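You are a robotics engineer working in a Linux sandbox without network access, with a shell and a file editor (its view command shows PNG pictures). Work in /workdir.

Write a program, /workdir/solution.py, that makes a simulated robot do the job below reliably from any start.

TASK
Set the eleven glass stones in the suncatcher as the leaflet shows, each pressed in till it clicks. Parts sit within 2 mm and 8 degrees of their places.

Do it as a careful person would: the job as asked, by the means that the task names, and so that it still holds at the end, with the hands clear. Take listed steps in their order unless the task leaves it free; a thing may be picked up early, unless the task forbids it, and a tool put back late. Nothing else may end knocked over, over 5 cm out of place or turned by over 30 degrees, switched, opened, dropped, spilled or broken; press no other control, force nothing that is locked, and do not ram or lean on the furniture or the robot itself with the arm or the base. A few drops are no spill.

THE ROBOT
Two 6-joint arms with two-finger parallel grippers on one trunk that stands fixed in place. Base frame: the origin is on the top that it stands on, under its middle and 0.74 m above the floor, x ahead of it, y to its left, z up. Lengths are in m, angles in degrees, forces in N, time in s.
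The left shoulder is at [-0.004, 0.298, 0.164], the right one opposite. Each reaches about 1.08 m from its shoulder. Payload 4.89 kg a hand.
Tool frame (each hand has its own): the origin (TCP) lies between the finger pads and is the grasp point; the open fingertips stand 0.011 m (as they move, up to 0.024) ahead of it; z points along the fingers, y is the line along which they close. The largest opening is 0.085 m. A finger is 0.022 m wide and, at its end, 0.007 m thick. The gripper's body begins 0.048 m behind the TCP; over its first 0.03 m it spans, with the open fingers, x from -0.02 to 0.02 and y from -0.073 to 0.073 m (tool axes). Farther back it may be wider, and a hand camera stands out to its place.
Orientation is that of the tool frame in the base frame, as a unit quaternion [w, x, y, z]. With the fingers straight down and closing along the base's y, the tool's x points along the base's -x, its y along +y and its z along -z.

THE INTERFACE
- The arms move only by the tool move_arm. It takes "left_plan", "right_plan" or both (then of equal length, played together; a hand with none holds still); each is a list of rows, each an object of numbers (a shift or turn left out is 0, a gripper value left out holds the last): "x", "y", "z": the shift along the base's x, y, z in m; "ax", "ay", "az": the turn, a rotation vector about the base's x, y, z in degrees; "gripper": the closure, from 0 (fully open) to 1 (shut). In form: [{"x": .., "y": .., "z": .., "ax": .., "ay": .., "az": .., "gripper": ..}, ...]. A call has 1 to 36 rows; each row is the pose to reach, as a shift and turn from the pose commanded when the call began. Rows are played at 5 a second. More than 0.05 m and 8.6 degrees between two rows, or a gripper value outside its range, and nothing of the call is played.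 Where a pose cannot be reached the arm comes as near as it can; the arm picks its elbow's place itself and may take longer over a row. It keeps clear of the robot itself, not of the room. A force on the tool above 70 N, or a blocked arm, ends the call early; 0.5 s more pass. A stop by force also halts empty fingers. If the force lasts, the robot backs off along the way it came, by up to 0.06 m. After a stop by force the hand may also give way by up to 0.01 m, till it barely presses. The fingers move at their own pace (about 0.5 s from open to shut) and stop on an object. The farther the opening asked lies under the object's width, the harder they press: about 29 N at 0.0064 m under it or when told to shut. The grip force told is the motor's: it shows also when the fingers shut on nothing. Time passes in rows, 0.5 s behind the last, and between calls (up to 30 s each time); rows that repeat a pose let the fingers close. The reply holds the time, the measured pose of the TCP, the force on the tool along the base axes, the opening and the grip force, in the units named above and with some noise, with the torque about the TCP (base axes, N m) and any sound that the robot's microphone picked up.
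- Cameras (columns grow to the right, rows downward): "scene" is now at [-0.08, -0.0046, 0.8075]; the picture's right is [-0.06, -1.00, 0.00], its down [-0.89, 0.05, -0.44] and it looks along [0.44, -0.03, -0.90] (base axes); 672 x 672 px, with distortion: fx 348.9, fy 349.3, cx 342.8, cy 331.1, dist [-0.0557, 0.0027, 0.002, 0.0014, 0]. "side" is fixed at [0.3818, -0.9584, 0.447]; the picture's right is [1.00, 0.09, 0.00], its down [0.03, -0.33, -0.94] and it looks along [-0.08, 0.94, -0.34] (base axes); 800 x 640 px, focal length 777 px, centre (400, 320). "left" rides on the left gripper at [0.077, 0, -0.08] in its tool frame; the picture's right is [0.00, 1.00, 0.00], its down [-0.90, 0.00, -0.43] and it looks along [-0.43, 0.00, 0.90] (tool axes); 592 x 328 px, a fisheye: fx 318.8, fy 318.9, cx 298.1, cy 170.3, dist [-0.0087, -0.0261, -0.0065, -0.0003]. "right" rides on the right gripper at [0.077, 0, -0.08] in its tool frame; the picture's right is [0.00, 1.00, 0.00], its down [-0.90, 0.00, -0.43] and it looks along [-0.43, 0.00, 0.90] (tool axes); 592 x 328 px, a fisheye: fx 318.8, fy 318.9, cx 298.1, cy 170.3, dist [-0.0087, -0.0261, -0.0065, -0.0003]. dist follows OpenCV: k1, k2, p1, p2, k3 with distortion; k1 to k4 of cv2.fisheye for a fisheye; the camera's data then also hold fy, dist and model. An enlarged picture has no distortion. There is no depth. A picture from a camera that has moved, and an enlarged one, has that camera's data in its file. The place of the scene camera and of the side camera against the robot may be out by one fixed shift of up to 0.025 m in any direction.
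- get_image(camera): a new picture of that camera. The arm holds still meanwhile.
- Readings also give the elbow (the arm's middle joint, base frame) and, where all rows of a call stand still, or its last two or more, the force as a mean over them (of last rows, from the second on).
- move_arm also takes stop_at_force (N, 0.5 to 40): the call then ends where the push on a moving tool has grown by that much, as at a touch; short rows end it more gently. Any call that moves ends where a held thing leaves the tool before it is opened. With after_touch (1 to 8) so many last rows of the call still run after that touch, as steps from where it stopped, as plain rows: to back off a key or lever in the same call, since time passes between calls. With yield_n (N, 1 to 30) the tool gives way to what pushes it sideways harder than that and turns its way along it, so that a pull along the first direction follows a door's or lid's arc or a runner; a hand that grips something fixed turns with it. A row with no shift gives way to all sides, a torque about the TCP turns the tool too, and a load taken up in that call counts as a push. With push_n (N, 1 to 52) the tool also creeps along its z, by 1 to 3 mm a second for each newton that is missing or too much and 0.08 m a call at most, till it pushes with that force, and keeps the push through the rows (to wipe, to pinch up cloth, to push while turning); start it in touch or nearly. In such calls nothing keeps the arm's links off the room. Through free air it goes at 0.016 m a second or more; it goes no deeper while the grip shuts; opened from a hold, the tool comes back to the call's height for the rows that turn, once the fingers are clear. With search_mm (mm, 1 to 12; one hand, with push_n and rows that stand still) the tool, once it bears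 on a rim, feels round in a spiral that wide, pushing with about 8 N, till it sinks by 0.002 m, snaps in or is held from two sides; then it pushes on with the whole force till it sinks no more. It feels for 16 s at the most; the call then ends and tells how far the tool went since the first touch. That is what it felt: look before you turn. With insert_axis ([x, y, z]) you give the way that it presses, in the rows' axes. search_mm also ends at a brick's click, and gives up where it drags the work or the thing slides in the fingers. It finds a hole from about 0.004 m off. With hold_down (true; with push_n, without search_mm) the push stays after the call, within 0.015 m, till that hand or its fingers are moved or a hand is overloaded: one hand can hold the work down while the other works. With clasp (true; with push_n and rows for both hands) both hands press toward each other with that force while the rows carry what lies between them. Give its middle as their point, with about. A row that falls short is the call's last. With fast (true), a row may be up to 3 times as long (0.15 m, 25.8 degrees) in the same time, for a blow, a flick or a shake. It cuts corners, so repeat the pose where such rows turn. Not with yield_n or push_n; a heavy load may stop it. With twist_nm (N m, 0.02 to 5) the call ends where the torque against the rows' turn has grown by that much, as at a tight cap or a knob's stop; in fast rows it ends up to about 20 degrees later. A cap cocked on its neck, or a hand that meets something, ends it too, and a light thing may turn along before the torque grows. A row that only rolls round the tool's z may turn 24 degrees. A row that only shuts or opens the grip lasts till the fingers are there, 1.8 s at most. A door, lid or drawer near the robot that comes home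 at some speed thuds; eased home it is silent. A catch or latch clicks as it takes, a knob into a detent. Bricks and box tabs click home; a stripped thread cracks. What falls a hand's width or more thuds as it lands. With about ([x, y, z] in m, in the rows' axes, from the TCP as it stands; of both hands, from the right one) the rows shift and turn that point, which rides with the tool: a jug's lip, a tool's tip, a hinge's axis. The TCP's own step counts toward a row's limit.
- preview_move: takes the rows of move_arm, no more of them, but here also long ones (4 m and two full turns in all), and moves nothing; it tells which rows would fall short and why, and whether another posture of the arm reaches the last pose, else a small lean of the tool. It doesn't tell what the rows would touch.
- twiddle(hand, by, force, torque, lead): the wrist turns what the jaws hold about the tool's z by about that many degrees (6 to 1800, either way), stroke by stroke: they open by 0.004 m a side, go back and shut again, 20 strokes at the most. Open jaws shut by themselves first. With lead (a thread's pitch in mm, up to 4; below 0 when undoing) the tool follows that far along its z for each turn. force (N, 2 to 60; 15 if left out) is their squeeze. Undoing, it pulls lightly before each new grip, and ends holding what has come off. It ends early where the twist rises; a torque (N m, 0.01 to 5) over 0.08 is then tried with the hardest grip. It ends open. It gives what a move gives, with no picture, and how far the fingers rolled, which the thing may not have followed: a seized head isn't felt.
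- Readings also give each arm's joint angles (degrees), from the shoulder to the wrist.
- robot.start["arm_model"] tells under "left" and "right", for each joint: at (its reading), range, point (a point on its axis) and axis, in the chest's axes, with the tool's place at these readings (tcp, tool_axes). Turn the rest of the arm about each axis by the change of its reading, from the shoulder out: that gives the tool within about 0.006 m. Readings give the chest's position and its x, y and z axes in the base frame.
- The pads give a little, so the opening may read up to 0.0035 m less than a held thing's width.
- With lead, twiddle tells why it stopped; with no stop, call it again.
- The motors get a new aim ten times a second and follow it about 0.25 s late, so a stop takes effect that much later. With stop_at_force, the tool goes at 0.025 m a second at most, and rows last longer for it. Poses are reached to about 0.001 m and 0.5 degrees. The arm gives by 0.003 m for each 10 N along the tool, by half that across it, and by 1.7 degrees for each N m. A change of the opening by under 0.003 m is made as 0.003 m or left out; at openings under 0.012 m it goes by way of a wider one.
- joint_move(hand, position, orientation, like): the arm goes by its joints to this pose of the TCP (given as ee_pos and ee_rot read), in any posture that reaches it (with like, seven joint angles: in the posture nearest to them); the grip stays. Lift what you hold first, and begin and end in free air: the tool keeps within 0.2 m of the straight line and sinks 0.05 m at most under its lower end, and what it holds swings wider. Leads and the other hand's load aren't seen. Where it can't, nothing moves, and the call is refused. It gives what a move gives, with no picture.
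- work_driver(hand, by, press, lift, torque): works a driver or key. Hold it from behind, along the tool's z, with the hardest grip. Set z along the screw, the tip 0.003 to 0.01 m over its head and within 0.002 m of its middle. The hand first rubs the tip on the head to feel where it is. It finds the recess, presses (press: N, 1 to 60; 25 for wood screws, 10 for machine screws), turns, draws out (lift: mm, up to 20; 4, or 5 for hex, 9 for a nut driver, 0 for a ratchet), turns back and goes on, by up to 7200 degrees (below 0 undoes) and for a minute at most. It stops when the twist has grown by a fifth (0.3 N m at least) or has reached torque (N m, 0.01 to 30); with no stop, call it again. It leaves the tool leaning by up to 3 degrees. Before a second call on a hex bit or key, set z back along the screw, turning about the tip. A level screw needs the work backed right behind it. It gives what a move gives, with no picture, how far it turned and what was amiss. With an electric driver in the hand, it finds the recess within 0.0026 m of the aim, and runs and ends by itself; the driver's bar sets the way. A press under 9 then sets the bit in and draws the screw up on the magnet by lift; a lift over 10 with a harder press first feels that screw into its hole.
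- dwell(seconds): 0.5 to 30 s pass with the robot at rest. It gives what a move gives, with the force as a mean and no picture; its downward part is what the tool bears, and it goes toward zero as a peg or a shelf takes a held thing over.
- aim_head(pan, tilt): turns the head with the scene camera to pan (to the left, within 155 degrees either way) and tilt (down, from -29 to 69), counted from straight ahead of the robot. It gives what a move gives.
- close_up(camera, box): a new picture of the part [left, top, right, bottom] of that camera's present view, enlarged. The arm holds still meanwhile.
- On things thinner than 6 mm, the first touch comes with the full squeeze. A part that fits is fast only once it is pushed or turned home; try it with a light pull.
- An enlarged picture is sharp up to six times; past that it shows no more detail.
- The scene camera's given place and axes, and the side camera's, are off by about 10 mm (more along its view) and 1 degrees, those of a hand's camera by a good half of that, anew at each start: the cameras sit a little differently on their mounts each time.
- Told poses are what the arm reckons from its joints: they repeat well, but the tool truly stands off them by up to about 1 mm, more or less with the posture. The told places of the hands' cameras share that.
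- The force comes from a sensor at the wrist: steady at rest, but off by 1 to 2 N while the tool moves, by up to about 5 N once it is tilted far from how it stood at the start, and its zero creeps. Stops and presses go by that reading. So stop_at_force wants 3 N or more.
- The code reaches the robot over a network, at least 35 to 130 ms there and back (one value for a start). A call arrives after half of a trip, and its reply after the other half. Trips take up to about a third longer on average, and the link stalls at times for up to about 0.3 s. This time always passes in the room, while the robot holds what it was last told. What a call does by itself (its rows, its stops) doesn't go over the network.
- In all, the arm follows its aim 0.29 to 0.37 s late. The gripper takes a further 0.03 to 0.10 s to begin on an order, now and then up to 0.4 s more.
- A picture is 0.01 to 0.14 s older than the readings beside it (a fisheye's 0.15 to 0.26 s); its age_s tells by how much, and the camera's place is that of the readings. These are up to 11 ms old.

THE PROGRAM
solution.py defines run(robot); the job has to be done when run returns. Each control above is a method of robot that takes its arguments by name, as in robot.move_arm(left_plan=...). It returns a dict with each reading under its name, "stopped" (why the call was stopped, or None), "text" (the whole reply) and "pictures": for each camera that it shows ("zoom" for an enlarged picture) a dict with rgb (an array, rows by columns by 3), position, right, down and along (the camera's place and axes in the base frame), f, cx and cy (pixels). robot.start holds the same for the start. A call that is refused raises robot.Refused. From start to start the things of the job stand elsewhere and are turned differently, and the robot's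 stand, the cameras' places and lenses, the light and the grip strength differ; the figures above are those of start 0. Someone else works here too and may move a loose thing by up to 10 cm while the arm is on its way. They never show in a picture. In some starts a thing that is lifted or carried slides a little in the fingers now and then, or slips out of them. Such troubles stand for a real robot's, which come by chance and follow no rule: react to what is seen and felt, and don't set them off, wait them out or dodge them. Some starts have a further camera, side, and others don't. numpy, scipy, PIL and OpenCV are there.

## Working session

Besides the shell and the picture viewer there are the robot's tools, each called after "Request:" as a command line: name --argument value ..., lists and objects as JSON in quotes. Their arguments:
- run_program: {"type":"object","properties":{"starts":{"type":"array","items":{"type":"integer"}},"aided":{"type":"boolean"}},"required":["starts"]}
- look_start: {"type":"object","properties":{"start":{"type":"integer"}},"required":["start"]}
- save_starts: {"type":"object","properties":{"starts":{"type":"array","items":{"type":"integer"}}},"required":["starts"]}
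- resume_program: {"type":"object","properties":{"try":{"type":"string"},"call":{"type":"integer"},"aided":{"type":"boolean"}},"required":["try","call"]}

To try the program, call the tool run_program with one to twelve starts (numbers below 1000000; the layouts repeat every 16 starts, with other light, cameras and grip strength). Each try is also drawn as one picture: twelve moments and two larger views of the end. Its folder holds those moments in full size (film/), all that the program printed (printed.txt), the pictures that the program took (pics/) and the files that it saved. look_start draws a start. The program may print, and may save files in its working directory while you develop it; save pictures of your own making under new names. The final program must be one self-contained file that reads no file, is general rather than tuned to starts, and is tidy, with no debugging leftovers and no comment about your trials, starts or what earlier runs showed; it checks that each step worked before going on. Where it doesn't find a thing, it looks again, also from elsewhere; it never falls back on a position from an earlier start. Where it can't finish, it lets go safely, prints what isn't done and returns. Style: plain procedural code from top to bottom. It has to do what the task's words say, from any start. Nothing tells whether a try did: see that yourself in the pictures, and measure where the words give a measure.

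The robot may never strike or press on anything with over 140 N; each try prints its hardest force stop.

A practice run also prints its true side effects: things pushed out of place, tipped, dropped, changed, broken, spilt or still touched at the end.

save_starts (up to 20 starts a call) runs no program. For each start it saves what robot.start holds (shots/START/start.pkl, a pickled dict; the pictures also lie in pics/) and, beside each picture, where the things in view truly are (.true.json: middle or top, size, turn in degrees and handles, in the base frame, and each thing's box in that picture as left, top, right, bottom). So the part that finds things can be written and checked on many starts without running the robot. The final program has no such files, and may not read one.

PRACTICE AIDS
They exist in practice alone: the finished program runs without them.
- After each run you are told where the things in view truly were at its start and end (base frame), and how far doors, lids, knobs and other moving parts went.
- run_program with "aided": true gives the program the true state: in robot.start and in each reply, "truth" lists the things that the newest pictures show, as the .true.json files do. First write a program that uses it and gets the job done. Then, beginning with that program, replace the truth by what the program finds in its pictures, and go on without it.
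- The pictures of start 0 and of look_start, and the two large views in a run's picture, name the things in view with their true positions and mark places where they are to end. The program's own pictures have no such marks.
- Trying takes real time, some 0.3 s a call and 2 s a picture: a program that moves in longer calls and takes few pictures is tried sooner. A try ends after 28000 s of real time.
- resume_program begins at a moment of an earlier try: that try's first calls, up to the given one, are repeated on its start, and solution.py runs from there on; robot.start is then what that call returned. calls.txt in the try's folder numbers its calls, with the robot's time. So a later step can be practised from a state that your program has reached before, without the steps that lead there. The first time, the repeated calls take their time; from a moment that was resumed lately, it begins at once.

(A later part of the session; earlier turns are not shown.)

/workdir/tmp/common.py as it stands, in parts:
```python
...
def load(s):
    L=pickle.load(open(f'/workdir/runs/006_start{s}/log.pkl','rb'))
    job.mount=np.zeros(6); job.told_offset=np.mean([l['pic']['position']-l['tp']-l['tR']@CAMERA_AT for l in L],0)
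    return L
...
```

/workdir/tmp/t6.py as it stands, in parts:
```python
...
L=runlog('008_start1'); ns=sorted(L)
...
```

```bash
cd /workdir && cat src/70_look* src/80_handle* src/90_main*
```

```text
# ---------------------------------------------------------------- looking

def sweep():
    """Whole pictures along the table from high up, each time from another side."""
    x, yaw, ys = SWEEPS[job.sweeps % len(SWEEPS)]
    job.sweeps += 1
    if job.aim["left"][0][2] < SAFE_HEIGHT - 0.03:
        travel((np.array([x, 0.0, SAFE_HEIGHT]), hand_down(yaw)))
    views = []
    for y in ys:
        follow(between(job.aim["left"], (np.array([x, y, SAFE_HEIGHT - 0.02]), hand_down(yaw)), 0.04))
        views.append(whole_view())
    return views


def frame_views(middle, stances):
    """Close views of the frame, each from as low as there is room for."""
    views = []
    for yaw, height, lean in stances:
        for more in (0, 0.03, 0.06, 0.1):
            pose = np.r_[middle[:2], height + more], hand_down(yaw, lean)
            if intrusion(pose, obstacles(), job.opening, 0.008) < -0.02 and can_go(pose):
                travel(pose)
                views.append(close_view(np.r_[middle[:2], 0], 0.1))
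                break
    if not views:
        raise Setback("no room to look at the frame")
    return views


def first_survey():
    """Find the board, the leaflet and the frame, calibrate the camera and list the stones."""
    job.frame, job.mount = None, np.zeros(6)
    views = sweep()
    if min(find_board_and_leaflet(views)) < 0.25:
        raise Setback("the board or the leaflet was not seen")
    map_ground(views)
    score, frame = spot_frame(views, table_cells(), (-0.01, 0, 0.01), np.arange(0, 72, 3))
    if score < 0.35:
        raise Setback("the frame was not seen")
    stances = [(-90, 0.13, 0), (-170, 0.11, 0), (-80, 0.09, -22), (10, 0.11, 0), (-30, 0.06, 0)]
    close = frame_views(frame / 1000, stances)
    frame, share = calibrate(close, frame)
    if len(close) < 4 or share < FRAME_SEEN:
        raise Setback("the camera could not be calibrated on the frame")
    job.frame = frame
    find_board_and_leaflet(views)
    map_ground(views)
    job.stones = spot_stones(views)


def survey():
    """Look the table over again: the frame or the stones may have been moved."""
    views = sweep()
    last_board, last_leaflet = job.board, job.leaflet
    if min(find_board_and_leaflet(views)) < 0.35:
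        job.board, job.leaflet = last_board, last_leaflet
    map_ground(views)
    yaws = job.frame[3] + (np.arange(-180, 180, 3) if len(job.filled) > 1 else np.arange(-36, 36, 3))
    _, frame = spot_frame(views, table_cells(), (0,), yaws)
    close = frame_views(frame / 1000, [(-60, 0.13, 0)])
    frame, share = fit_frame(close, fit_frame(close, frame)[0])
    if share < FRAME_SEEN:
        raise Setback("the frame was not seen")
    job.frame = frame
    job.stones = spot_stones(views + close)


def neighbours(kind, without=None):
    """The places of the other stones of this colour."""
    return ([stone.at for stone in job.stones if stone.kind == kind and stone is not without]
            + [pose[0] for name, pose in set_stones() if name == kind])


def stone_planes(stone):
    planes = tangent_planes(close_view(stone.at, 0.036), stone.kind, stone.at, neighbours(stone.kind, stone))
    if planes is None:
        raise Setback(f"the {stone.kind} stone is not where it was seen")
    return planes


def examine(stone):
    """Look at a loose stone aslant from two sides. Gives its pose and the planes that touch it."""
    heights, options = obstacles(without=stone), []
    foot = stone.at + np.c_[circle(12) * STONE_AXES[stone.kind][1], np.full(12, 0.002 - STONE_MIDDLE)]
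    for yaw in range(-180, 180, 15):
        for offset in ([-0.045, 0, 0.058], [-0.02, 0, 0.075], [-0.05, 0, 0.11]):
            pose = stone.at - hand_down(yaw) @ offset, hand_down(yaw)
            if intrusion(pose, heights, job.opening, 0.008) < -0.012:
                sight = foot + np.linspace(0, 1, 80)[:, None, None] * (place(pose, CAMERA_AT) - foot)
                hidden = (height_at(heights, sight.reshape(-1, 3)) > sight[..., 2].ravel()).reshape(80, -1)
                cost = 3 * hidden.any(axis=0).mean() + 10 * offset[2] + 0.3 * job.dice.random() * job.setbacks
                options.append((cost, yaw, pose))
                break
    planes, yaws = [], []
    while len(planes) < 2:
        if not options:
            raise Setback(f"no room to look at the {stone.kind} stone")
        now = yaw_and_tilt(job.aim["left"])[0]
        options.sort(key=lambda option: option[0] + abs(yaw_and_tilt(option[2])[0] - now) / 400
                     + sum(3 * np.cos(np.radians(option[1] - yaw)) ** 2 for yaw in yaws))
        _, yaw, pose = options.pop(0)
        if can_go(pose):
            travel(pose)
            planes.append(stone_planes(stone))
            yaws.append(yaw)
    planes = np.vstack(planes)
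    pose, misfit = lying_pose(stone.kind, planes, stone.at)
    if misfit > STONE_MISFIT:
        raise Setback(f"what lies there does not look like the {stone.kind} stone")
    stone.at = pose[0]
    return pose, planes


def check_held(view):
    """Measure anew how the stone sits in the fingers."""
    held, hand = job.held, hand_pose(view)
    planes = tangent_planes(view, held.kind, place(hand, held.pose[0]), neighbours(held.kind))
    if planes is None:
        return False
    planes = np.c_[planes[:, :3] @ hand[1], planes[:, 3] - planes[:, :3] @ hand[0]]
    stiffness = np.diag([0.05, 10, 2, 2, 0.03, 2])
    positions, rots, misfits = fit_stone(held.kind, planes, held.pose[0][None], held.pose[1][None], stiffness)
    if misfits[0] < STONE_MISFIT:
        held.pose = positions[0], rots[0]
    return misfits[0] < STONE_MISFIT


# ---------------------------------------------------------------- handling a stone

def pad_corners(width):
    return np.array([[x, 0, tip_ahead(width)] for x in (-FINGER_HALF, FINGER_HALF)])


def tips_above_back(held):
    """How far the fingertips stay above the plane of the stone's back."""
    return place(invert(held.pose), pad_corners(held.width))[:, 2].min() + STONE_MIDDLE


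def ready_to_set(held):
    """Whether the stone can go into a setting as it is held."""
    across = held.kind != "oval" or abs(held.pose[1][1, 1]) > 0.9
    return across and angle_between(held.pose[1][:, 2], -UP) < 14 and tips_above_back(held) > 0.0028


def set_down_options(held):
    """For each lean of the hand: how bad it is to put the stone down so, and the TCP's height.

    Dome up is best; from nearly so the stone rights itself. Else it is laid on its side,
    from where one more turn does it. The fingertips may reach the table before the stone.
    """
    leans = np.radians(LEANS)
    up = np.c_[-np.sin(leans), np.zeros(len(leans)), -np.cos(leans)]
    tilts = np.degrees(np.arccos(np.clip(up @ held.pose[1][:, 2], -1, 1)))
    stone_low = (place(held.pose, stone_corners(held.kind)) @ up.T).min(axis=0)
    low = np.minimum(stone_low, (pad_corners(held.width) @ up.T).min(axis=0))
    costs = np.interp(tilts, [0, 10, 22, 35, 60, 80, 90, 100, 115, 160, 180], [0, 0.1, 0.4, 1.6, 2.4, 1.7, 1.5, 1.9, 4, 3.4, 3])
    if held.width < 2 * STONE_AXES[held.kind][0]:  # an oval held across would come to stand on its end
        costs += 2 * ((tilts > 35) & (tilts < 160))
    return costs + np.interp(stone_low - low, [0, 0.003, 0.006], [0, 0.25, 2]) + np.abs(LEANS) / 250, -low


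def grasp_options(kind, pose):
    """Ways to hold a stone that lies so, each with its cost, best first."""
    rot, (a, b) = pose[1], STONE_AXES[kind]
    level = np.cross(rot[2], UP)
    first = np.degrees(np.arctan2(level[1], level[0])) if kind != "oval" else 0
    wall = np.outer(np.linspace(0.0005, WALL_TOP, 20) - STONE_MIDDLE, UP)
    options = []
    for spin in first + np.arange(0, 360, 90 if kind == "oval" else 22.5):
        width = 2 * (a if spin % 180 == 90 else b)
        for pitch in range(-180, 180, 5):
            hand = turn(UP, spin + (90 if kind != "oval" else 0)) @ hand_down(0, pitch)
            lean = angle_between(rot @ hand[:, 2], -UP)
            if lean > max(LEANS) + 6:
                continue
            straight = pitch == 0 and (kind != "oval" or width == 2 * b)
            if not straight and abs((rot @ hand)[2, 1]) > 0.3:
                continue
            depths = (0.0035, 0.0025) if straight else np.arange(-0.002, 0.0075, 0.0015)
            for depth in depths:
                for aside in (0, -0.003, 0.003, -0.006, 0.006):
                    held = SimpleNamespace(kind=kind, width=width,
                                           pose=(np.array([aside, 0, tip_ahead(width) - depth]), hand.T))
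                    points = place(held.pose, wall)
                    touch = np.mean((np.abs(points[:, 0]) < FINGER_HALF - 0.001) & (points[:, 2] < tip_ahead(width)))
                    if touch < 0.35:
                        continue
                    cost = 0 if straight else 2 + set_down_options(held)[0].min()
                    options.append((cost + 1.5 * max(0.7 - touch, 0) + 30 * abs(aside) + lean / 200, held))
    return sorted(options, key=lambda option: option[0])


def plan_grasp(stone, pose):
    """The best grasp that there is room for: how it holds the stone, and the opening to come with."""
    heights, now = obstacles(without=stone), yaw_and_tilt(job.aim["left"])[0]
    found = []
    for cost, held in grasp_options(stone.kind, pose):
        if len(found) >= 12 and cost > sorted(item[0] for item in found)[11]:
            break
        hand = compose(pose, invert(held.pose))
        for more, slack, margin in ((0, 0.009, 0.004), (0.3, 0.007, 0.0015), (0.9, 0.004, 0.0)):
            if intrusion(hand, heights, held.width + slack, margin) < -0.0005:
                more += abs(yaw_and_tilt(hand)[0] - now) / 1000 + 0.15 * job.dice.random() * job.setbacks
                found.append((cost + more, held, held.width + slack))
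                break
    for _, held, opening in sorted(found, key=lambda item: item[0])[:12]:
        hand = compose(pose, invert(held.pose))
        if can_go(shifted(hand, -APPROACH * hand[1][:, 2]), hand):
            return held, opening
    raise Setback(f"no room to take the {stone.kind} stone")


def grasp(stone, pose, planes=None):
    """Go to the stone, make sure that it is still there, and close the fingers on it."""
    set_opening(2 * STONE_AXES[stone.kind][0] + 0.02)
    held, opening = plan_grasp(stone, pose)
    hand = compose(pose, invert(held.pose))
    travel(shifted(hand, -APPROACH * hand[1][:, 2]))
    if planes is not None:
        positions, rots, misfits = fit_stone(stone.kind, np.vstack([planes, stone_planes(stone)]),
                                             pose[0][None], pose[1][None], np.diag([0, 0, 0, 5, 5, 5]))
        if misfits[0] > STONE_MISFIT or np.linalg.norm(positions[0] - pose[0]) > 0.002:
            raise Setback(f"the {stone.kind} stone has moved")
        pose = positions[0], pose[1]
        hand = compose(pose, invert(held.pose))
    set_opening(opening)
    settle(shifted(hand, -APPROACH * hand[1][:, 2]))
    if feel(APPROACH * hand[1][:, 2], 5) and np.linalg.norm(measured()[0] - hand[0]) > 0.0012:
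        glide(-APPROACH * hand[1][:, 2])
        raise Setback(f"the fingers met something beside the {stone.kind} stone")
    middle = place(invert(measured()), pose[0])
    held.pose = middle * [1, 0, 1], held.pose[1]
    set_opening(0)
    if abs(job.reading["left_grip_width"] - held.width) > 0.003:
        set_opening(opening)
        glide(-APPROACH * hand[1][:, 2])
        raise Setback(f"the fingers did not close on the {stone.kind} stone as they should")
    job.held, job.opening = held, held.width


def release():
    """Open a little and draw the fingers back."""
    width, job.held = job.held.width, None
    set_opening(width + 0.007)
    glide(-APPROACH * job.aim["left"][1][:, 2])


def pick_up(stone):
    set_opening(0.07)
    grasp(stone, *examine(stone))
    job.stones = [other for other in job.stones if other is not stone]
    glide(0.035 * UP, 0.005)
    if not check_held(close_view(place(measured(), job.held.pose[0]), 0.03)):
        raise Setback(f"the {stone.kind} stone does not sit in the fingers as it should")


def free_spots(heights):
    """Level places with room all round, the roomiest first."""
    coarse = heights[::2, ::2]
    uneven = cv2.morphologyEx(coarse, cv2.MORPH_GRADIENT, disc(1)) > 0
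    level = cv2.distanceTransform(np.uint8(~uneven & (coarse < BOARD[2] + 0.001)), cv2.DIST_L2, 5) * 2 * CELL
    open_air = cv2.distanceTransform(np.uint8(coarse < 0.06), cv2.DIST_L2, 5) * 2 * CELL
    points = np.dstack([table_cells(), coarse])
    reach = np.linalg.norm(points[..., :2] - SHOULDER[:2], axis=-1)
    usable = (level > 0.022) & (points[..., 0] > 0.12) & (np.abs(points[..., 1]) < 0.32) & (np.abs(reach - 0.55) < 0.2)
    merit = (np.minimum(level, 0.06) * 2 + np.minimum(open_air, 0.2) - 0.3 * np.abs(reach - 0.55)
             - 0.1 * np.linalg.norm(points - job.aim["left"][0], axis=-1))
    keep = np.s_[::8, ::8]
    return points[keep][usable[keep]][np.argsort(-merit[keep][usable[keep]])]


def put_down():
    """Put the held stone on a free spot, turned as far toward dome up as the hand can lean."""
    held, heights = job.held, obstacles()
    costs, lifts = set_down_options(held)
    now, found = yaw_and_tilt(job.aim["left"])[0], []
    for rank, spot in enumerate(free_spots(heights)[:25]):
        for k in np.argsort(costs)[:4]:
            for yaw in range(-180, 180, 30):
                rot = hand_down(yaw, LEANS[k])
                hand = spot - rot @ held.pose[0] * [1, 1, 0] + lifts[k] * UP, rot
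                if intrusion(shifted(hand, 0.005 * UP), heights, held.width + 0.007, 0.003) < 0:
                    found.append((costs[k] + rank / 100 + abs(yaw_and_tilt(hand)[0] - now) / 2000, hand))
    for _, hand in sorted(found, key=lambda item: item[0])[:20]:
        if can_go(shifted(hand, 0.02 * UP), hand):
            break
    else:
        raise Setback("no free spot to put the stone down")
    travel(shifted(hand, 0.02 * UP))
    if feel(-0.024 * UP, 4, 0.002):
        glide(0.0007 * UP)
    pose = compose(measured(), held.pose)
    release()
    at = np.r_[pose[0][:2], height_at(job.ground, pose[0][None])[0] + STONE_MIDDLE]
    job.stones.append(SimpleNamespace(kind=held.kind, at=at, footprint=at[:2] + circle(12) * STONE_AXES[held.kind][0]))
    return job.stones[-1]


# ---------------------------------------------------------------- setting a stone

def hand_over_setting(index, spin):
    """The hand's pose that puts the held stone into the setting, turned by spin."""
    seat = compose(frame_pose(job.frame), setting_pose(index))
    return compose((seat[0], turn(UP, spin) @ seat[1]), invert(job.held.pose))


def choose_spin(index):
    heights, now, found = obstacles(), yaw_and_tilt(job.aim["left"])[0], []
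    for spin in range(0, 360, 180 if job.held.kind == "oval" else 15):
        hand = shifted(hand_over_setting(index, spin), 0.003 * UP)
        for cost, margin in ((0, 0.004), (1, 0.0015), (2, 0.0)):
            if intrusion(hand, heights, job.held.width + 0.007, margin) < 0:
                toward_middle = unit((job.frame[:3] / 1000 - hand[0]) * [1, 1, 0]) @ hand[1][:, 0]
                found.append((cost + abs(yaw_and_tilt(hand)[0] - now) / 400 - 0.3 * toward_middle * (index > 0), spin))
                break
    for _, spin in sorted(found)[:8]:
        hand = hand_over_setting(index, spin)
        if can_go(shifted(hand, HOVER * UP), hand):
            return spin
    raise Setback("no room for the hand at the setting")


def back_height():
    """How high the held stone's back is above its seat."""
    return place(measured(), place(job.held.pose, -STONE_MIDDLE * UP))[2] - SEAT - job.frame[2] / 1000


def set_held_stone(index):
    """Line the stone up over its setting by sight, lower it in and press. Tells whether it snapped."""
    spin = choose_spin(index)
    job.snapped = False
    for attempt in range(4):
        travel(shifted(hand_over_setting(index, spin), HOVER * UP))
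        view = close_view(place(measured(), job.held.pose[0]) - 0.02 * UP, 0.07)
        frame, share = fit_frame([view], job.frame)
        if share < FRAME_SEEN:
            raise Setback("the frame is not where it was")
        job.frame = frame
        check_held(view)
        if not ready_to_set(job.held):
            put_down()
            return False
        hand = hand_over_setting(index, spin)
        follow(between(job.aim["left"], shifted(hand, 0.008 * UP), 0.006))
        settle(shifted(hand, 0.007 * UP))
        feel(-0.011 * UP, 5, 0.002)
        if back_height() < 0.0024:
            feel(-0.014 * UP, PRESS, 0.002)
            break
        glide(0.012 * UP)
    else:
        raise Setback("the stone did not go into its setting")
    release()
    if not job.snapped:
        press_from_above(index, hand[1])
    if not job.snapped:
        raise Setback("the stone did not snap in")
    return True


def press_from_above(index, rot):
    """Press on the stone's top with the shut fingertips."""
    top = compose(frame_pose(job.frame), setting_pose(index))[0] + STONE_MIDDLE * UP
    set_opening(0)
    travel((top + (tip_ahead(0) + 0.008) * UP, hand_down(yaw_and_tilt((top, rot))[0])))
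    feel(-0.024 * UP, PRESS + 12, 0.002)
    glide(0.03 * UP)


def next_stone(kind):
    """The loose stone of this kind that has the most room, or after a setback any of them."""
    def room(stone):
        gaps = [np.linalg.norm(other.at - stone.at) for other in job.stones if other is not stone]
        return min(gaps + [0.06]) + 0.1 * job.dice.random() * job.setbacks

    stones = [stone for stone in job.stones if stone.kind == kind]
    if not stones:
        raise Setback(f"no loose {kind} stone was seen")
    return max(stones, key=room)


def fill(index):
    """Bring one stone into this setting, turning it dome up first where that is needed."""
    stone = next_stone(SETTINGS[index][0])
    for _ in range(6):
        pick_up(stone)
        if not ready_to_set(job.held):
            stone = put_down()
        elif set_held_stone(index):
            note_filled(job.filled | {index})
            return
        else:
            stone = job.stones[-1]
    raise Setback("the stone could not be turned dome up")


def shift_for_reach():
    """The least shift of the frame over free table that brings all its settings within reach."""
    heights, rim = obstacles(with_frame=False), np.c_[circle(200) * 0.098, np.zeros(200)]
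    seats = np.array([place(frame_pose(job.frame), setting_pose(i)[0]) for i in range(len(SETTINGS)) if i not in job.filled])
    for distance in np.arange(0, 0.12, 0.005):
        for direction in circle(36):
            shift = np.r_[direction * distance, 0]
            spans = [arm_posture((seat + shift + 0.02 * UP, FINGERS_DOWN))[2] for seat in seats]
            swept = np.vstack([job.frame[:3] / 1000 + rim + shift * share for share in np.linspace(0.2, 1, 9)])
            if not distance and min(spans) > SPAN[0] + 0.002:
                return shift
            if min(spans) > SPAN[0] + 0.007 and height_at(heights, swept).max() == 0:
                return shift
    raise Setback("no room to bring the frame within reach")


def slide_frame(shift):
    """Slide the frame along the table by its centre stone."""
    kind, pose = set_stones()[0]
    filled = job.filled
    note_filled(filled - {0})
    try:
        grasp(SimpleNamespace(kind=kind), pose)
    finally:
        note_filled(filled)
    job.held = None
    blocked = feel(shift, 12)
    job.frame[:2] = 1000 * (pose[0] + shift)[:2]
    set_opening(job.opening + 0.007)
    glide(APPROACH * UP)
    frame, share = fit_frame(frame_views(job.frame / 1000, [(-60, 0.1, 0)]), job.frame)
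    if blocked or share < FRAME_SEEN:
        raise Setback("the frame did not slide as it should")
    job.frame = frame


def bring_within_reach():
    shift = shift_for_reach()
    if shift.any():
        start = job.frame.copy()
        slide_frame(shift)
        job.slid += (job.frame - start)[:3] / 1000 * [1, 1, 0]


def slide_back():
    if np.linalg.norm(job.slid) > 0.02:
        slide_frame(-job.slid)
        job.slid = np.zeros(3)


def check_all():
    """Look at the finished piece: each setting has to hold its stone."""
    set_opening(MAX_OPENING)
    views = frame_views(job.frame / 1000, [(-60, 0.13, 0)])
    frame, share = fit_frame(views, job.frame)
    if share < FRAME_SEEN:
        raise Setback("the frame is not where it was")
    job.frame, missing = frame, set()
    for index, (kind, pose) in zip(sorted(job.filled), set_stones()):
        rim = place(pose, stone_corners(kind)[32:48] * [0.8, 0.8, 1])
        if np.mean(sample(views[0].colour[kind], to_pixels(views[0], camera_pose(views[0]), rim)) > 0) < 0.6:
            missing.add(index)
    if missing:
        note_filled(job.filled - missing)
        raise Setback("a setting is empty")


def next_step():
    """Do the next thing that is to be done. Tells whether the job is finished."""
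    empty = [index for index in range(len(SETTINGS)) if index not in job.filled]
    if not empty:
        slide_back()
        check_all()
        return True
    if job.filled:
        bring_within_reach()
    fill(empty[0])
    print(f"Set stone {empty[0] + 1} of {len(SETTINGS)} ({SETTINGS[empty[0]][0]}).")
    return False


def recover():
    """After a setback: get clear, put down what is held and look the table over."""
    if job.aim["left"][0][2] < 0.07:
        glide(0.03 * UP)
    if job.held:
        put_down()
    set_opening(0.05)
    if job.frame is None:
        first_survey()
    else:
        survey()


def leave():
    """End with empty hands, clear of everything."""
    try:
        if job.held:
            put_down()
    except (Setback, job.robot.Refused):
        if job.held:
            feel(-0.15 * UP, 4)
            release()
    position, rot = job.aim["left"]
    play(between((position, rot), (np.r_[position[:2], max(position[2], 0.2)], rot), 0.03))


def run(robot):
    vars(job).clear()
    vars(job).update(robot=robot, reading=robot.start, opening=MAX_OPENING, held=None, snapped=False,
                     frame=None, stones=[], slid=np.zeros(3), told_offsets=[], told_offset=np.zeros(3),
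                     sweeps=0, setbacks=0, dice=np.random.default_rng(0))
    job.aim = {hand: measured(hand) for hand in ("left", "right")}
    note_filled(set())
    clear_the_hands()
    finished, unsure = False, True
    for _ in range(80):
        try:
            if unsure:
                recover()
                unsure = False
            finished = next_step()
            job.setbacks = 0
        except (Setback, robot.Refused) as setback:
            print(f"Setback: {setback}.")
            job.setbacks, unsure = job.setbacks + 1, True
        if finished or job.setbacks >= 10:
            break
    leave()
    empty = [SETTINGS[index][0] for index in range(len(SETTINGS)) if index not in job.filled]
    if finished:
        print("All eleven stones are set.")
    else:
        print("Not done: " + (f"still to set: {', '.join(empty)}." if empty else "the last check did not pass."))
```

```bash
cd /workdir && cat dev/wrap.py mk.sh tmp/common.py tmp/ed.py tmp/t6.py tmp/t7.py tmp/tile.py
```

```text
# ======================================================= development wrapper (not in the final file)
import pickle as _pk, time as _tm, traceback as _tb
np.set_printoptions(precision=2, suppress=True, linewidth=220)
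_LOG = []; _OUT = open('trace.txt', 'w'); _N = [0]; _TRUTH = [None]; _PIC = [None]
def _p(*a):
    print('[%d]' % _N[0], *a, file=_OUT); _OUT.flush()
class _Spy:
    def __init__(s, r): s.r = r; s.start = r.start; s.Refused = r.Refused
    def __getattr__(s, n):
        def f(**k):
            _N[0] += 1
            r = getattr(s.r, n)(**k)
            if r.get('truth'): _TRUTH[0] = r['truth']
            if n == 'preview_move' and 'fall short' in r['text']: _p('   preview:', r['text'][:150])
            if n == 'move_arm':
                h = [l for l in r['text'].splitlines() if l.startswith('heard')]
                if r['stopped'] or h: _p('   stopped:', str(r['stopped'])[:110], h, 'F', r['left_ft_force'], 'w', r['left_grip_width'], 'pos', np.array(r['left_ee_pos']) * 1000)
            return r
        return f
def _pose(p): return '%s tilt %.1f yaw %.1f' % (p[0] * 1000, angle_between(p[1][:, 2], UP), np.degrees(np.arctan2(p[1][1, 0], p[1][0, 0])))
def _held(h): return '%s pitch %.1f rx %.1f tips %.1f w %.1f' % (h.pose[0] * 1000, np.degrees(np.arctan2(h.pose[1][0, 2], -h.pose[1][2, 2])), np.degrees(h.pose[1][1, 2]), tips_above_back(h) * 1000, job.reading['left_grip_width'] * 1000)
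def _true(p):
    t = [x for x in (_TRUTH[0] or []) if 'stone' in x['name']]
    if not t: return None
    return min(t, key=lambda x: np.linalg.norm(np.array(x['centre']) - p))
def _ts(p):
    t = _true(p); return '' if t is None else '| true err %s tilt %s yaw %s' % ((p - t['centre']) * 1000, t['tilt'], t['yaw'])
def _wrap(name, after=None, before=None):
    f = globals()[name]
    def g(*a, **k):
        if before: before(*a, **k)
        try: r = f(*a, **k)
        except Setback as e:
            if name in ('next_step', 'recover'): _p('SETBACK', e)
            raise
        if after: after(r, *a, **k)
        return r
    globals()[name] = g
def _mv(r, picture):
    r.n = _N[0]
    _LOG.append(dict(n=_N[0], pic={k: v for k, v in picture.items() if k != 'rgb'}, truth=_TRUTH[0], hand=measured(), mount=getattr(job, 'mount', None), off=job.told_offset, frame=job.frame, filled=job.filled,
                     held=job.held and (job.held.kind, job.held.pose, job.held.width), stones=[(s.kind, s.at) for s in job.stones]))
_wrap('make_view', _mv)
_wrap('next_step'); _wrap('recover')
_wrap('first_survey', lambda r: _p('mount', job.mount, 'frame', job.frame, 'stones', len(job.stones)))
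_wrap('survey', lambda r: _p('survey frame', job.frame, 'stones', [(s.kind[0], (s.at[:2] * 1000).round().astype(int).tolist()) for s in job.stones]))
_wrap('lying_pose', lambda r, k, pl, near: _p('LOOK', k, _pose(r[0]), 'low %.1f' % (place(r[0], stone_corners(k))[:, 2].min() * 1000), 'n', len(pl), 'misfit %.2f' % r[1], _ts(r[0][0])))
_wrap('plan_grasp', lambda r, s, p: _p('  plan', _held(r[0]), 'open %.0f' % (r[1] * 1000), 'yaw,tilt', yaw_and_tilt(compose(p, invert(r[0].pose))).round()))
_wrap('grasp', lambda r, *a: _p('  grasp', _held(job.held)))
_MF = [0]
_wrap('fit_stone', lambda r, k, pl, *a: _MF.__setitem__(0, (len(pl), round(float(r[2][0]), 2))))
_wrap('check_held', lambda r, v: _p('  held ', _held(job.held), r, _MF[0], _ts(place(hand_pose(v), job.held.pose[0]))))
_wrap('fit_frame', lambda r, v, f, with_mount=False: with_mount or _p('  frame moved', r[0] - f, 'share %.2f' % r[1]))
_wrap('back_height', lambda r: _p('  back %.2f' % (r * 1000)))
_wrap('settle', lambda r, g: _p('  settle err', (measured()[0] - g[0]) * 1000, rotvec(measured()[1] @ g[1].T)))
_wrap('put_down', lambda r: _p('  put down', r.at * 1000, yaw_and_tilt(job.aim['left']).round()))
_wrap('release', before=lambda: _p('  release at', _pose(compose(measured(), job.held.pose))))
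_wrap('slide_frame', before=lambda s: _p('SLIDE', s * 1000))
_wrap('fill', before=lambda i: _p('FILL', i, 't', job.reading['t']))
_wrap('press_from_above', before=lambda *a: _p('  PRESS FROM ABOVE'))
_run = run
def run(robot):
    import io, contextlib
    buf = io.StringIO()
    try:
        with contextlib.redirect_stdout(buf): _run(_Spy(robot))
    finally:
        _pk.dump(_LOG, open('log.pkl', 'wb'))
        print('\n'.join(l for l in buf.getvalue().splitlines() if not l.startswith('Set stone')))
#!/bin/bash
cd /workdir
if [ "$1" = final ]; then cat src/*.py > solution.py; else cat src/*.py dev/wrap.py $1 > solution.py; fi
python3 -m py_compile solution.py && wc -l solution.py
import glob,pickle,sys,time,types,numpy as np,cv2
np.set_printoptions(precision=3,suppress=True,linewidth=200)
M=types.ModuleType('sol'); exec(compile(''.join(open(f).read() for f in sorted(glob.glob('/workdir/src/*.py'))),'/workdir/tmp/all.py','exec'),M.__dict__)
open('/workdir/tmp/all.py','w').write(''.join(open(f).read() for f in sorted(glob.glob('/workdir/src/*.py'))))
globals().update({k:v for k,v in M.__dict__.items() if not k.startswith('__')})
STARTS=(1,2,3,4,6,7,9,11,12,14)
def load(s):
    L=pickle.load(open(f'/workdir/runs/006_start{s}/log.pkl','rb'))
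    job.mount=np.zeros(6); job.told_offset=np.mean([l['pic']['position']-l['tp']-l['tR']@CAMERA_AT for l in L],0)
    return L
KN={'large round stone':'large','oval stone':'oval','small round stone':'small'}
def runlog(d):
    return {l['n']:l for l in pickle.load(open(glob.glob(f'/workdir/runs/{d}*/log.pkl')[0],'rb'))}
def runview(d,l):
    f=glob.glob(f'/workdir/runs/{d}*/pics/{l["n"]:03d}_*.png')[0]
    job.mount,job.told_offset,job.frame=l['mount'],l['off'],l['frame']; note_filled(l['filled'])
    job.held=l['held'] and types.SimpleNamespace(kind=l['held'][0],pose=l['held'][1],width=l['held'][2])
    job.stones=[types.SimpleNamespace(kind=k,at=a) for k,a in l['stones']]
    rgb=cv2.imread(f)[...,::-1].copy(); v=make_view(dict(l['pic'],rgb=rgb)); v.rgb=rgb; return v
def sub(f,a,b):
    import glob
    f=glob.glob('/workdir/src/%s*'%f)[0] if '/' not in f else f
    s=open(f).read(); assert s.count(a)==1,(f,a,s.count(a)); open(f,'w').write(s.replace(a,b))
def cut(f,a,b,new):
    import glob
    f=glob.glob('/workdir/src/%s*'%f)[0] if '/' not in f else f
    s=open(f).read(); assert s.count(a)==1,(f,a,s.count(a)); i=s.index(a); j=s.index(b,i+1) if b else len(s); open(f,'w').write(s[:i]+new+s[j:])
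from common import *
import re
data={'large':[],'oval':[],'small':[]}
L=runlog('008_start1'); ns=sorted(L)
for line in open('runs/008_start1/trace.txt'):
    m=re.match(r'\[(\d+)\] LOOK (\w+) \[(.*?)\] tilt ([\d.]+)',line)
    if m and int(m[1])<660 and float(m[4])<170:
        i=ns.index(int(m[1])); k=m[2]; near=np.array(m[3].split(),float)/1000
        try: pl=np.vstack([tangent_planes(runview('008_start1',L[n]),k,near,[]) for n in ns[i-1:i+1]])
        except Exception as e: print('skip',m[1]); continue
        data[k].append((pl,lying_pose(k,pl,near)[0]))
cal=pickle.load(open('tmp/cal.pkl','rb'))
for s in STARTS:
    L=load(s); note_filled(set()); job.mount,job.frame,job.leaflet,job.board=cal[s]
    for i in range(10,len(L),2):
        y=L[i]['stone']; k=KN[y['name']]; near=np.array(y['centre'])
        P=[tangent_planes(make_view(l['pic']),k,near,[]) for l in L[i:i+2]]
        if all(p is not None for p in P): data[k].append((np.vstack(P),lying_pose(k,np.vstack(P),near)[0]))
pickle.dump(data,open('tmp/shape.pkl','wb'))
from common import *
data=pickle.load(open('tmp/shape.pkl','rb'))
for k,D in data.items():
    def res(g):
        M.STONE_RINGS=[(1,g[0]/1000,0),(1,0,g[0]/1000),(1,0,g[1]/1000),(g[2]/10,0,g[3]/1000),(g[4]/10,0,g[5]/1000)]; M.OUTLINE_BLUR=g[6]
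        out=[]
        for pl,pose in D:
            p,R,m=fit_stone(k,pl,pose[0][None],pose[1][None],np.zeros((6,6))); c=place((p[0],R[0]),stone_corners(k)); low=c[:,2].min()*1000
            out+=[((c@pl[:,:3].T).max(0)-pl[:,3])*1000+g[6],[2*(low-8*(low>4))]]
        return np.concatenate(out)
    r=least_squares(res,[.5,10.3,8.2,13.3,4.5,15.8,0.],diff_step=None,jac=lambda g:np.array([(res(g+.05*e)-res(g-.05*e))/.1 for e in np.eye(7)]).T,loss='soft_l1',f_scale=.2,max_nfev=6)
    print(k,len(D),r.x,np.abs(res(np.array([.5,10.3,8.2,13.3,4.5,15.8,0.]))).mean(),np.abs(r.fun).mean())
import sys,cv2,numpy as np
# tile.py out cols width files...
out,cols,w=sys.argv[1],int(sys.argv[2]),int(sys.argv[3])
ims=[cv2.imread(f) for f in sys.argv[4:]]
ims=[cv2.resize(i,(w,int(i.shape[0]*w/i.shape[1])),interpolation=cv2.INTER_AREA if w<i.shape[1] else cv2.INTER_CUBIC) for i in ims]
for i,f in zip(ims,sys.argv[4:]): cv2.putText(i,f.split('/')[-1][:-4],(4,14),0,0.5,(0,255,255),1)
h=max(i.shape[0] for i in ims)
ims=[np.pad(i,((0,h-i.shape[0]),(0,0),(0,0))) for i in ims]
while len(ims)%cols: ims.append(ims[0]*0)
cv2.imwrite(out,np.vstack([np.hstack(ims[r:r+cols]) for r in range(0,len(ims),cols)]))
```

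View /workdir/start0/pics/000_scene.png

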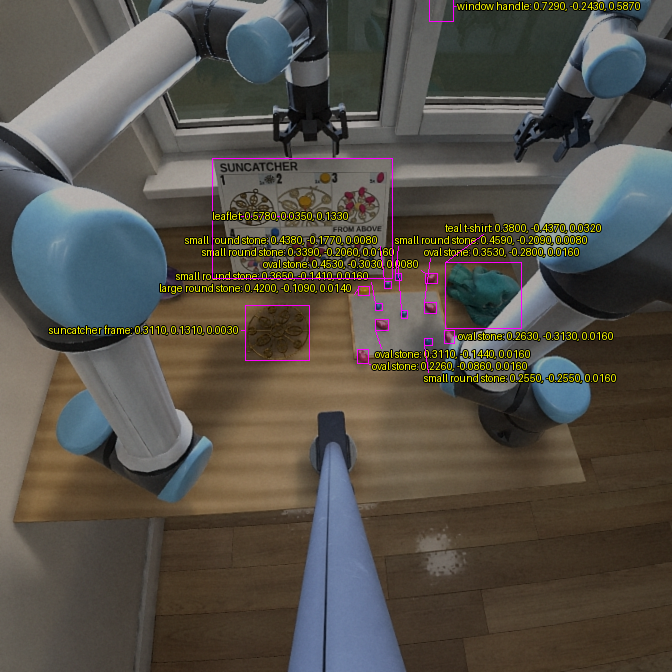

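```bash
cd /workdir && ls runs/008_start1 runs/008_start1/pics | head -60; ls runs/008_start1/pics/*.png | wc -l; head -30 runs/008_start1/calls.txt | cut -c1-200; python3 -c "
import pickle; L=pickle.load(open('runs/008_start1/log.pkl','rb')); print(len(L)); print(L[0]['pic'])"; cat runs/008_start1/pics/007_left.json
```

```text
runs/008_start1:
calls.txt
film
film.png
log.pkl
pics
printed.txt
solution.py
trace.txt

runs/008_start1/pics:
000_left.json
000_left.png
000_right.json
000_right.png
000_scene.json
000_scene.png
000_side.json
000_side.png
007_left.json
007_left.png
010_left.json
010_left.png
012_left.json
012_left.png
014_left.json
014_left.png
017_left.json
017_left.png
021_zoom.json
021_zoom.png
024_zoom.json
024_zoom.png
028_zoom.json
028_zoom.png
031_zoom.json
031_zoom.png
035_zoom.json
035_zoom.png
040_zoom.json
040_zoom.png
043_zoom.json
043_zoom.png
048_zoom.json
048_zoom.png
056_zoom.json
056_zoom.png
059_zoom.json
059_zoom.png
067_zoom.json
067_zoom.png
074_zoom.json
074_zoom.png
081_zoom.json
081_zoom.png
1001_zoom.json
1001_zoom.png
1005_zoom.json
1005_zoom.png
1008_zoom.json
414
1 2.2 s move_arm
2 4.2 s move_arm
3 10.3 s move_arm
4 11.6 s move_arm
5 15.1 s move_arm
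6 15.2 s get_image
7 17.1 s move_arm
8 17.1 s get_image
9 19.0 s move_arm
10 19.1 s get_image
11 21.0 s move_arm
12 21.0 s get_image
13 22.9 s move_arm
14 23.0 s get_image
15 24.6 s preview_move
16 28.4 s move_arm
17 28.4 s close_up
18 28.5 s preview_move
19 32.0 s move_arm
20 32.0 s close_up
21 32.1 s preview_move
22 36.4 s move_arm
23 36.4 s close_up
24 36.5 s preview_move
25 40.8 s move_arm
26 40.9 s close_up
27 41.1 s preview_move
28 43.6 s move_arm
29 43.6 s close_up
30 47.9 s move_arm
410
{'position': array([0.3001, 0.3156, 0.3995]), 'right': array([1.0e+00, 1.5e-03, 8.0e-04]), 'down': array([ 0.001 , -0.9008,  0.4341]), 'along': array([ 0.0014, -0.4341, -0.9008]), 'f': 318.8, 'cx': 298.1, 'cy': 170.3, 'fy': 318.9, 'dist': array([-0.0087, -0.0261, -0.0065, -0.0003]), 'model': 'fisheye', 'age_s': 0.241}
{"position": [0.3001, 0.3156, 0.3995], "right": [1.0, 0.0015, 0.0008], "down": [0.001, -0.9008, 0.4341], "along": [0.0014, -0.4341, -0.9008], "f": 318.8, "cx": 298.1, "cy": 170.3, "fy": 318.9, "dist": [-0.0087, -0.0261, -0.0065, -0.0003], "model": "fisheye", "age_s": 0.241}
```

```bash
cd /workdir && python3 - <<'E'
s=open('tmp/common.py').read()
s=s.replace("""    return {l['n']:l for l in pickle.load(open(glob.glob(f'/workdir/runs/{d}*/log.pkl')[0],'rb'))}""",
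"""    L=pickle.load(open(glob.glob(f'/workdir/runs/{d}/log.pkl')[0],'rb'))
    fs=sorted([f for f in glob.glob(f'/workdir/runs/{d}/pics/*.png') if not f.split('/')[-1].startswith('000')],key=lambda f:int(f.split('/')[-1].split('_')[0]))
    for l,f in zip(L[::-1],fs[::-1]): l['file']=f
    return {l['n']:l for l in L}""")
s=s.replace("""    f=glob.glob(f'/workdir/runs/{d}*/pics/{l["n"]:03d}_*.png')[0]\n""","    f=l['file']\n")
open('tmp/common.py','w').write(s)
E
time python3 tmp/t6.py && time python3 tmp/t7.py; cat runs/008_start1/trace.txt | head -90 | cut -c1-190
```

```text
large 11 [ 1.011 10.645  8.722 12.805  4.5   15.8   -0.11 ] 0.14889501190661933 0.12304408301263349
oval 25 [ 0.595 10.561  8.138 13.271  5.097 11.673 -0.087] 0.11132441462339604 0.09769055769278186
small 20 [ 0.795 10.775  7.902 13.903  6.006 13.617 -0.051] 0.09823143688871186 0.08971271540496299
[29] mount [ 4.37  4.15 -4.   -0.13 -0.27 -0.43] frame [218.38 125.81   0.02   8.68] stones 11
[29] FILL 0 t 43.6
[36] LOOK large [ 325.42 -177.5    12.77] tilt 22.2 yaw 13.6 low -0.0 n 128 misfit 0.14 | true err [ 0.42 -0.5   0.77] tilt 21 yaw -99.0
[38]   plan [ 0.  0. 20.] pitch 0.0 rx 0.0 tips 4.5 w 50.3 open 39 yaw,tilt [22.  0. 22. -0.]
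[42]   settle err [-0.24 -0.39 -0.17] [ 0.3  -0.01  0.32]
[44]   grasp [ 0.88 -0.   19.99] pitch 0.0 rx 0.0 tips 4.5 w 29.6
[46]   held  [ 0.81  0.05 20.14] pitch -1.0 rx -0.0 tips 4.5 w 29.6 True (64, 0.12) | true err [ 0.93 -0.78  1.35] tilt 21 yaw -99.0
[49]   frame moved [ 0.08  0.22 -0.3   0.14] share 0.47
[49]   held  [ 0.81  0.05 20.14] pitch -1.0 rx -0.0 tips 4.5 w 29.6 False (64, 0.12) | true err [ 0.96 -0.54  0.37] tilt 2 yaw -104.0
[51]   settle err [0.   0.47 0.12] [0.06 0.12 0.08]
[52]    stopped: stopped in row 5 (left hand): the force on the tool changed by as much as was asked; the commanded pose now li [] F [-0.4, 0.1, 0.9] w 0.0296 pos [219.1 126.3  33.6]
[52]   back 2.72
[55]   frame moved [ 0.12 -0.09 -0.16 -0.  ] share 0.47
[55]   held  [ 0.81  0.05 20.14] pitch -1.0 rx -0.0 tips 4.5 w 29.6 False (64, 0.12) | true err [ 1.19 -0.48  1.08] tilt 2 yaw -104.0
[57]   settle err [-0.11 -0.54 -0.22] [-0.15 -0.03  0.08]
[58]    stopped: stopped in row 5 (left hand): the force on the tool changed by as much as was asked; the commanded pose now li [] F [-0.5, 0.4, 1.4] w 0.0296 pos [219.  125.4  33.6]
[58]   back 2.88
[61]   frame moved [ 0.45 -0.74  0.36 -0.02] share 0.47
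[61]   held  [ 0.81  0.05 20.14] pitch -1.0 rx -0.0 tips 4.5 w 29.6 False (64, 0.12) | true err [ 1.29 -0.45  1.27] tilt 2 yaw -105.0
[63]   settle err [0.64 0.2  0.12] [ 0.43 -0.05  0.1 ]
[64]    stopped: stopped in row 5 (left hand): the force on the tool changed by as much as was asked; the commanded pose now li [] F [-0.8, 1.2, 0.5] w 0.0296 pos [220.1 125.4  33.6]
[64]   back 2.52
[67]   frame moved [ 1.25  0.31 -0.39  0.03] share 0.48
[67]   held  [ 0.81  0.05 20.14] pitch -1.0 rx -0.0 tips 4.5 w 29.6 False (64, 0.12) | true err [ 0.4  -0.43  0.48] tilt 2 yaw -104.0
[69]   settle err [ 0.29 -0.11  0.52] [-0.15 -0.03  0.07]
[70]    stopped: stopped in row 5 (left hand): the force on the tool changed by as much as was asked; the commanded pose now li [] F [0.4, 0.1, 2.4] w 0.0296 pos [221.6 125.5  33.5]
[70]   back 2.82
[71] SETBACK the stone did not go into its setting
[75]    stopped: stopped in row 13 (left hand): the force on the tool changed by as much as was asked; the commanded pose now l [] F [0.7, 1.6, 0.5] w 0.0296 pos [ 220.  -159.5   37.2]
[76]   release at [ 219.33 -159.76   18.05] tilt 0.8 yaw 20.0
[78]   put down [ 219.33 -159.76   16.  ] [30.  0. -0.  0.]
[93]   frame moved [ 1.39 -1.08  0.47 -0.1 ] share 0.52
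[93]   frame moved [ 0. -0. -0. -0.] share 0.52
[93] survey frame [221.39 124.92   0.47   8.73] stones [('l', [219, -159]), ('o', [273, -204]), ('o', [235, -87]), ('s', [172, -88]), ('s', [238, -266]), ('o', [327, -109]), ('s', [140, -229
[93] FILL 0 t 138.5
[100] LOOK large [ 219.58 -160.25   16.64] tilt 0.0 yaw -2.7 low 8.6 n 128 misfit 0.12 | true err [ 0.58 -1.25  0.64] tilt 0 yaw -93.0
[102]   plan [ 0.  0. 20.] pitch 0.0 rx 0.0 tips 4.5 w 50.3 open 39 yaw,tilt [-139.   -0.    0.    0.]
[106]   settle err [ 0.27  0.22 -0.02] [-0.15  0.07 -0.06]
[108]   grasp [-0.01  0.   20.08] pitch 0.0 rx 0.0 tips 4.6 w 30.0
[110]   held  [-0.29  0.08 20.25] pitch -2.1 rx -0.0 tips 4.3 w 30.0 True (64, 0.15) | true err [-0.14 -0.94  1.32] tilt 0 yaw -93.0
[113]   frame moved [-0.23  0.28 -0.62 -0.04] share 0.50
[113]   held  [-0.29  0.08 20.25] pitch -2.1 rx -0.0 tips 4.3 w 30.0 False (64, 0.15) | true err [ 0.65 -0.6   0.92] tilt 2 yaw -96.0
[115]   settle err [-0.03 -0.08 -0.08] [ 0.09 -0.37 -0.08]
[116]    stopped: stopped in row 5 (left hand): the force on the tool changed by as much as was asked; the commanded pose now li [] F [0.0, 1.0, 3.1] w 0.03 pos [222.1 125.6  33.3]
[116]   back 2.21
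[117]    stopped: stopped in row 7 (left hand): the force on the tool changed by as much as was asked; the commanded pose now li ['heard: snap'] F [-0.4, 0.4, 1.8] w 0.03 pos [221.8 125.8  3
[117]   release at [221.17 125.15  11.67] tilt 0.4 yaw -6.4
[119] FILL 1 t 174.2
[126] LOOK oval [ 273.74 -204.35   17.  ] tilt 0.0 yaw 127.7 low 9.0 n 128 misfit 0.08 | true err [ 0.74 -0.35  1.  ] tilt 0 yaw 128.0
[128]   plan [ 0.    0.   20.49] pitch 0.0 rx 0.0 tips 4.5 w 56.4 open 31 yaw,tilt [-52.   0.  -0.   0.]
[132]   settle err [ 0.57 -0.28 -0.09] [-0.16  0.2   0.01]
[136] SETBACK the fingers did not close on the oval stone as they should
[152]   frame moved [-2.4   1.37  0.31  0.05] share 0.55
[152]   frame moved [0. 0. 0. 0.] share 0.55
[152] survey frame [221.6  125.37   0.31   8.73] stones [('o', [350, -273]), ('o', [329, -111]), ('o', [255, -138]), ('s', [241, -269]), ('o', [237, -90]), ('s', [175, -90]), ('o', [159, -14
[152] FILL 1 t 218.6
[159] LOOK oval [ 327.68 -110.39    8.52] tilt 0.0 yaw 88.5 low 0.5 n 128 misfit 0.11 | true err [ 0.68 -0.39  0.52] tilt 0 yaw 88.0
[161]   plan [ 6.    0.   17.32] pitch 5.0 rx 0.0 tips 1.0 w 56.0 open 45 yaw,tilt [-1.  0.  5. -0.]
[165]   settle err [-0.64  0.4   0.12] [ 0.16  0.16 -0.25]
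[167]   grasp [ 5.61  0.   17.62] pitch 5.0 rx 0.0 tips 1.4 w 35.9
[169]   held  [ 5.61  0.   17.62] pitch 5.0 rx 0.0 tips 1.4 w 34.8 False (64, 0.82) | true err [ 0.61 -0.38  0.96] tilt 0 yaw 104.0
[169] SETBACK the oval stone does not sit in the fingers as it should
[173]    stopped: stopped in row 13 (left hand): the force on the tool changed by as much as was asked; the commanded pose now l [] F [0.5, 0.1, 2.0] w 0.0344 pos [ 227.5 -192.    33.4]
[174]   release at [ 220.37 -191.31   16.74] tilt 0.1 yaw 89.8
[176]   put down [ 220.37 -191.31   16.  ] [-0. -0.  5.  0.]
[191]   frame moved [-0.55 -0.76  0.37 -0.02] share 0.54
[191]   frame moved [ 0.  0.  0. -0.] share 0.54
[191] survey frame [221.45 125.24   0.37   8.72] stones [('o', [253, -135]), ('o', [348, -270]), ('s', [239, -267]), ('o', [220, -191]), ('s', [172, -88]), ('o', [235, -87]), ('o', [157, -13
[191] FILL 1 t 272.4
[198] LOOK oval [ 349.09 -271.      8.55] tilt 0.0 yaw -75.6 low 0.5 n 128 misfit 0.15 | true err [ 1.09 -1.    0.55] tilt 0 yaw -76.0
[200]   plan [ 0.    0.   20.49] pitch 0.0 rx 0.0 tips 4.5 w 56.4 open 31 yaw,tilt [-76.  -0.   0.   0.]
[204]   settle err [-0.16  0.4   0.24] [-0.07 -0.09  0.26]
[206]   grasp [-0.37 -0.   20.23] pitch 0.0 rx 0.0 tips 4.2 w 22.0
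[208]   held  [-0.3   0.11 20.29] pitch -1.2 rx -0.0 tips 4.1 w 22.0 True (64, 0.09) | true err [ 0.81 -0.85  1.36] tilt 0 yaw -76.0
[211]   frame moved [ 0.5   0.29 -0.49  0.07] share 0.61
[211]   held  [-0.35  0.07 20.25] pitch -1.4 rx -0.1 tips 4.0 w 22.0 True (64, 0.28) | true err [ 0.67 -0.08  0.37] tilt 1 yaw 5.0
[213]   settle err [-0.23  0.09 -0.82] [ 0.18  0.03 -0.01]
[214]    stopped: stopped in row 5 (left hand): the force on the tool changed by as much as was asked; the commanded pose now li [] F [-1.1, 0.1, 1.1] w 0.022 pos [263.2 131.9  33.8]
[214]   back 2.68
[217]   frame moved [-0.11 -0.1   0.28 -0.  ] share 0.61
[217]   held  [-0.32  0.04 20.21] pitch -1.6 rx -0.1 tips 3.9 w 22.0 True (64, 0.27) | true err [1.26 0.07 1.16] tilt 1 yaw 6.0
[219]   settle err [-0.78  0.35 -0.15] [-0.27  0.06  0.21]
[220]    stopped: stopped in row 5 (left hand): the force on the tool changed by as much as was asked; the commanded pose now li [] F [0.3, 0.4, 1.2] w 0.022 pos [263.3 131.6  33.7]
[220]   back 2.35
[221]    stopped: stopped in row 7 (left hand): the force on the tool changed by as much as was asked; the commanded pose now li ['heard: snap'] F [0.2, -0.2, 1.5] w 0.022 pos [263.3 131.9  
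[221]   release at [264.14 131.95  12.11] tilt 0.3 yaw 9.0
[223] FILL 2 t 318.9
[230] LOOK oval [ 220.48 -191.55   16.49] tilt 0.0 yaw -73.7 low 8.5 n 128 misfit 0.11 | true err [ 0.48 -0.55  0.49] tilt 0 yaw 106.0
[232]   plan [ 0.    0.   20.49] pitch 0.0 rx 0.0 tips 4.5 w 56.0 open 31 yaw,tilt [-74.  -0.   0.   0.]
[236]   settle err [0.84 0.17 0.5 ] [ 0.   -0.   -0.15]
real	0m10.530s
user	0m9.621s
sys	0m0.778s

real	0m12.931s
user	0m13.599s
sys	0m0.051s
```

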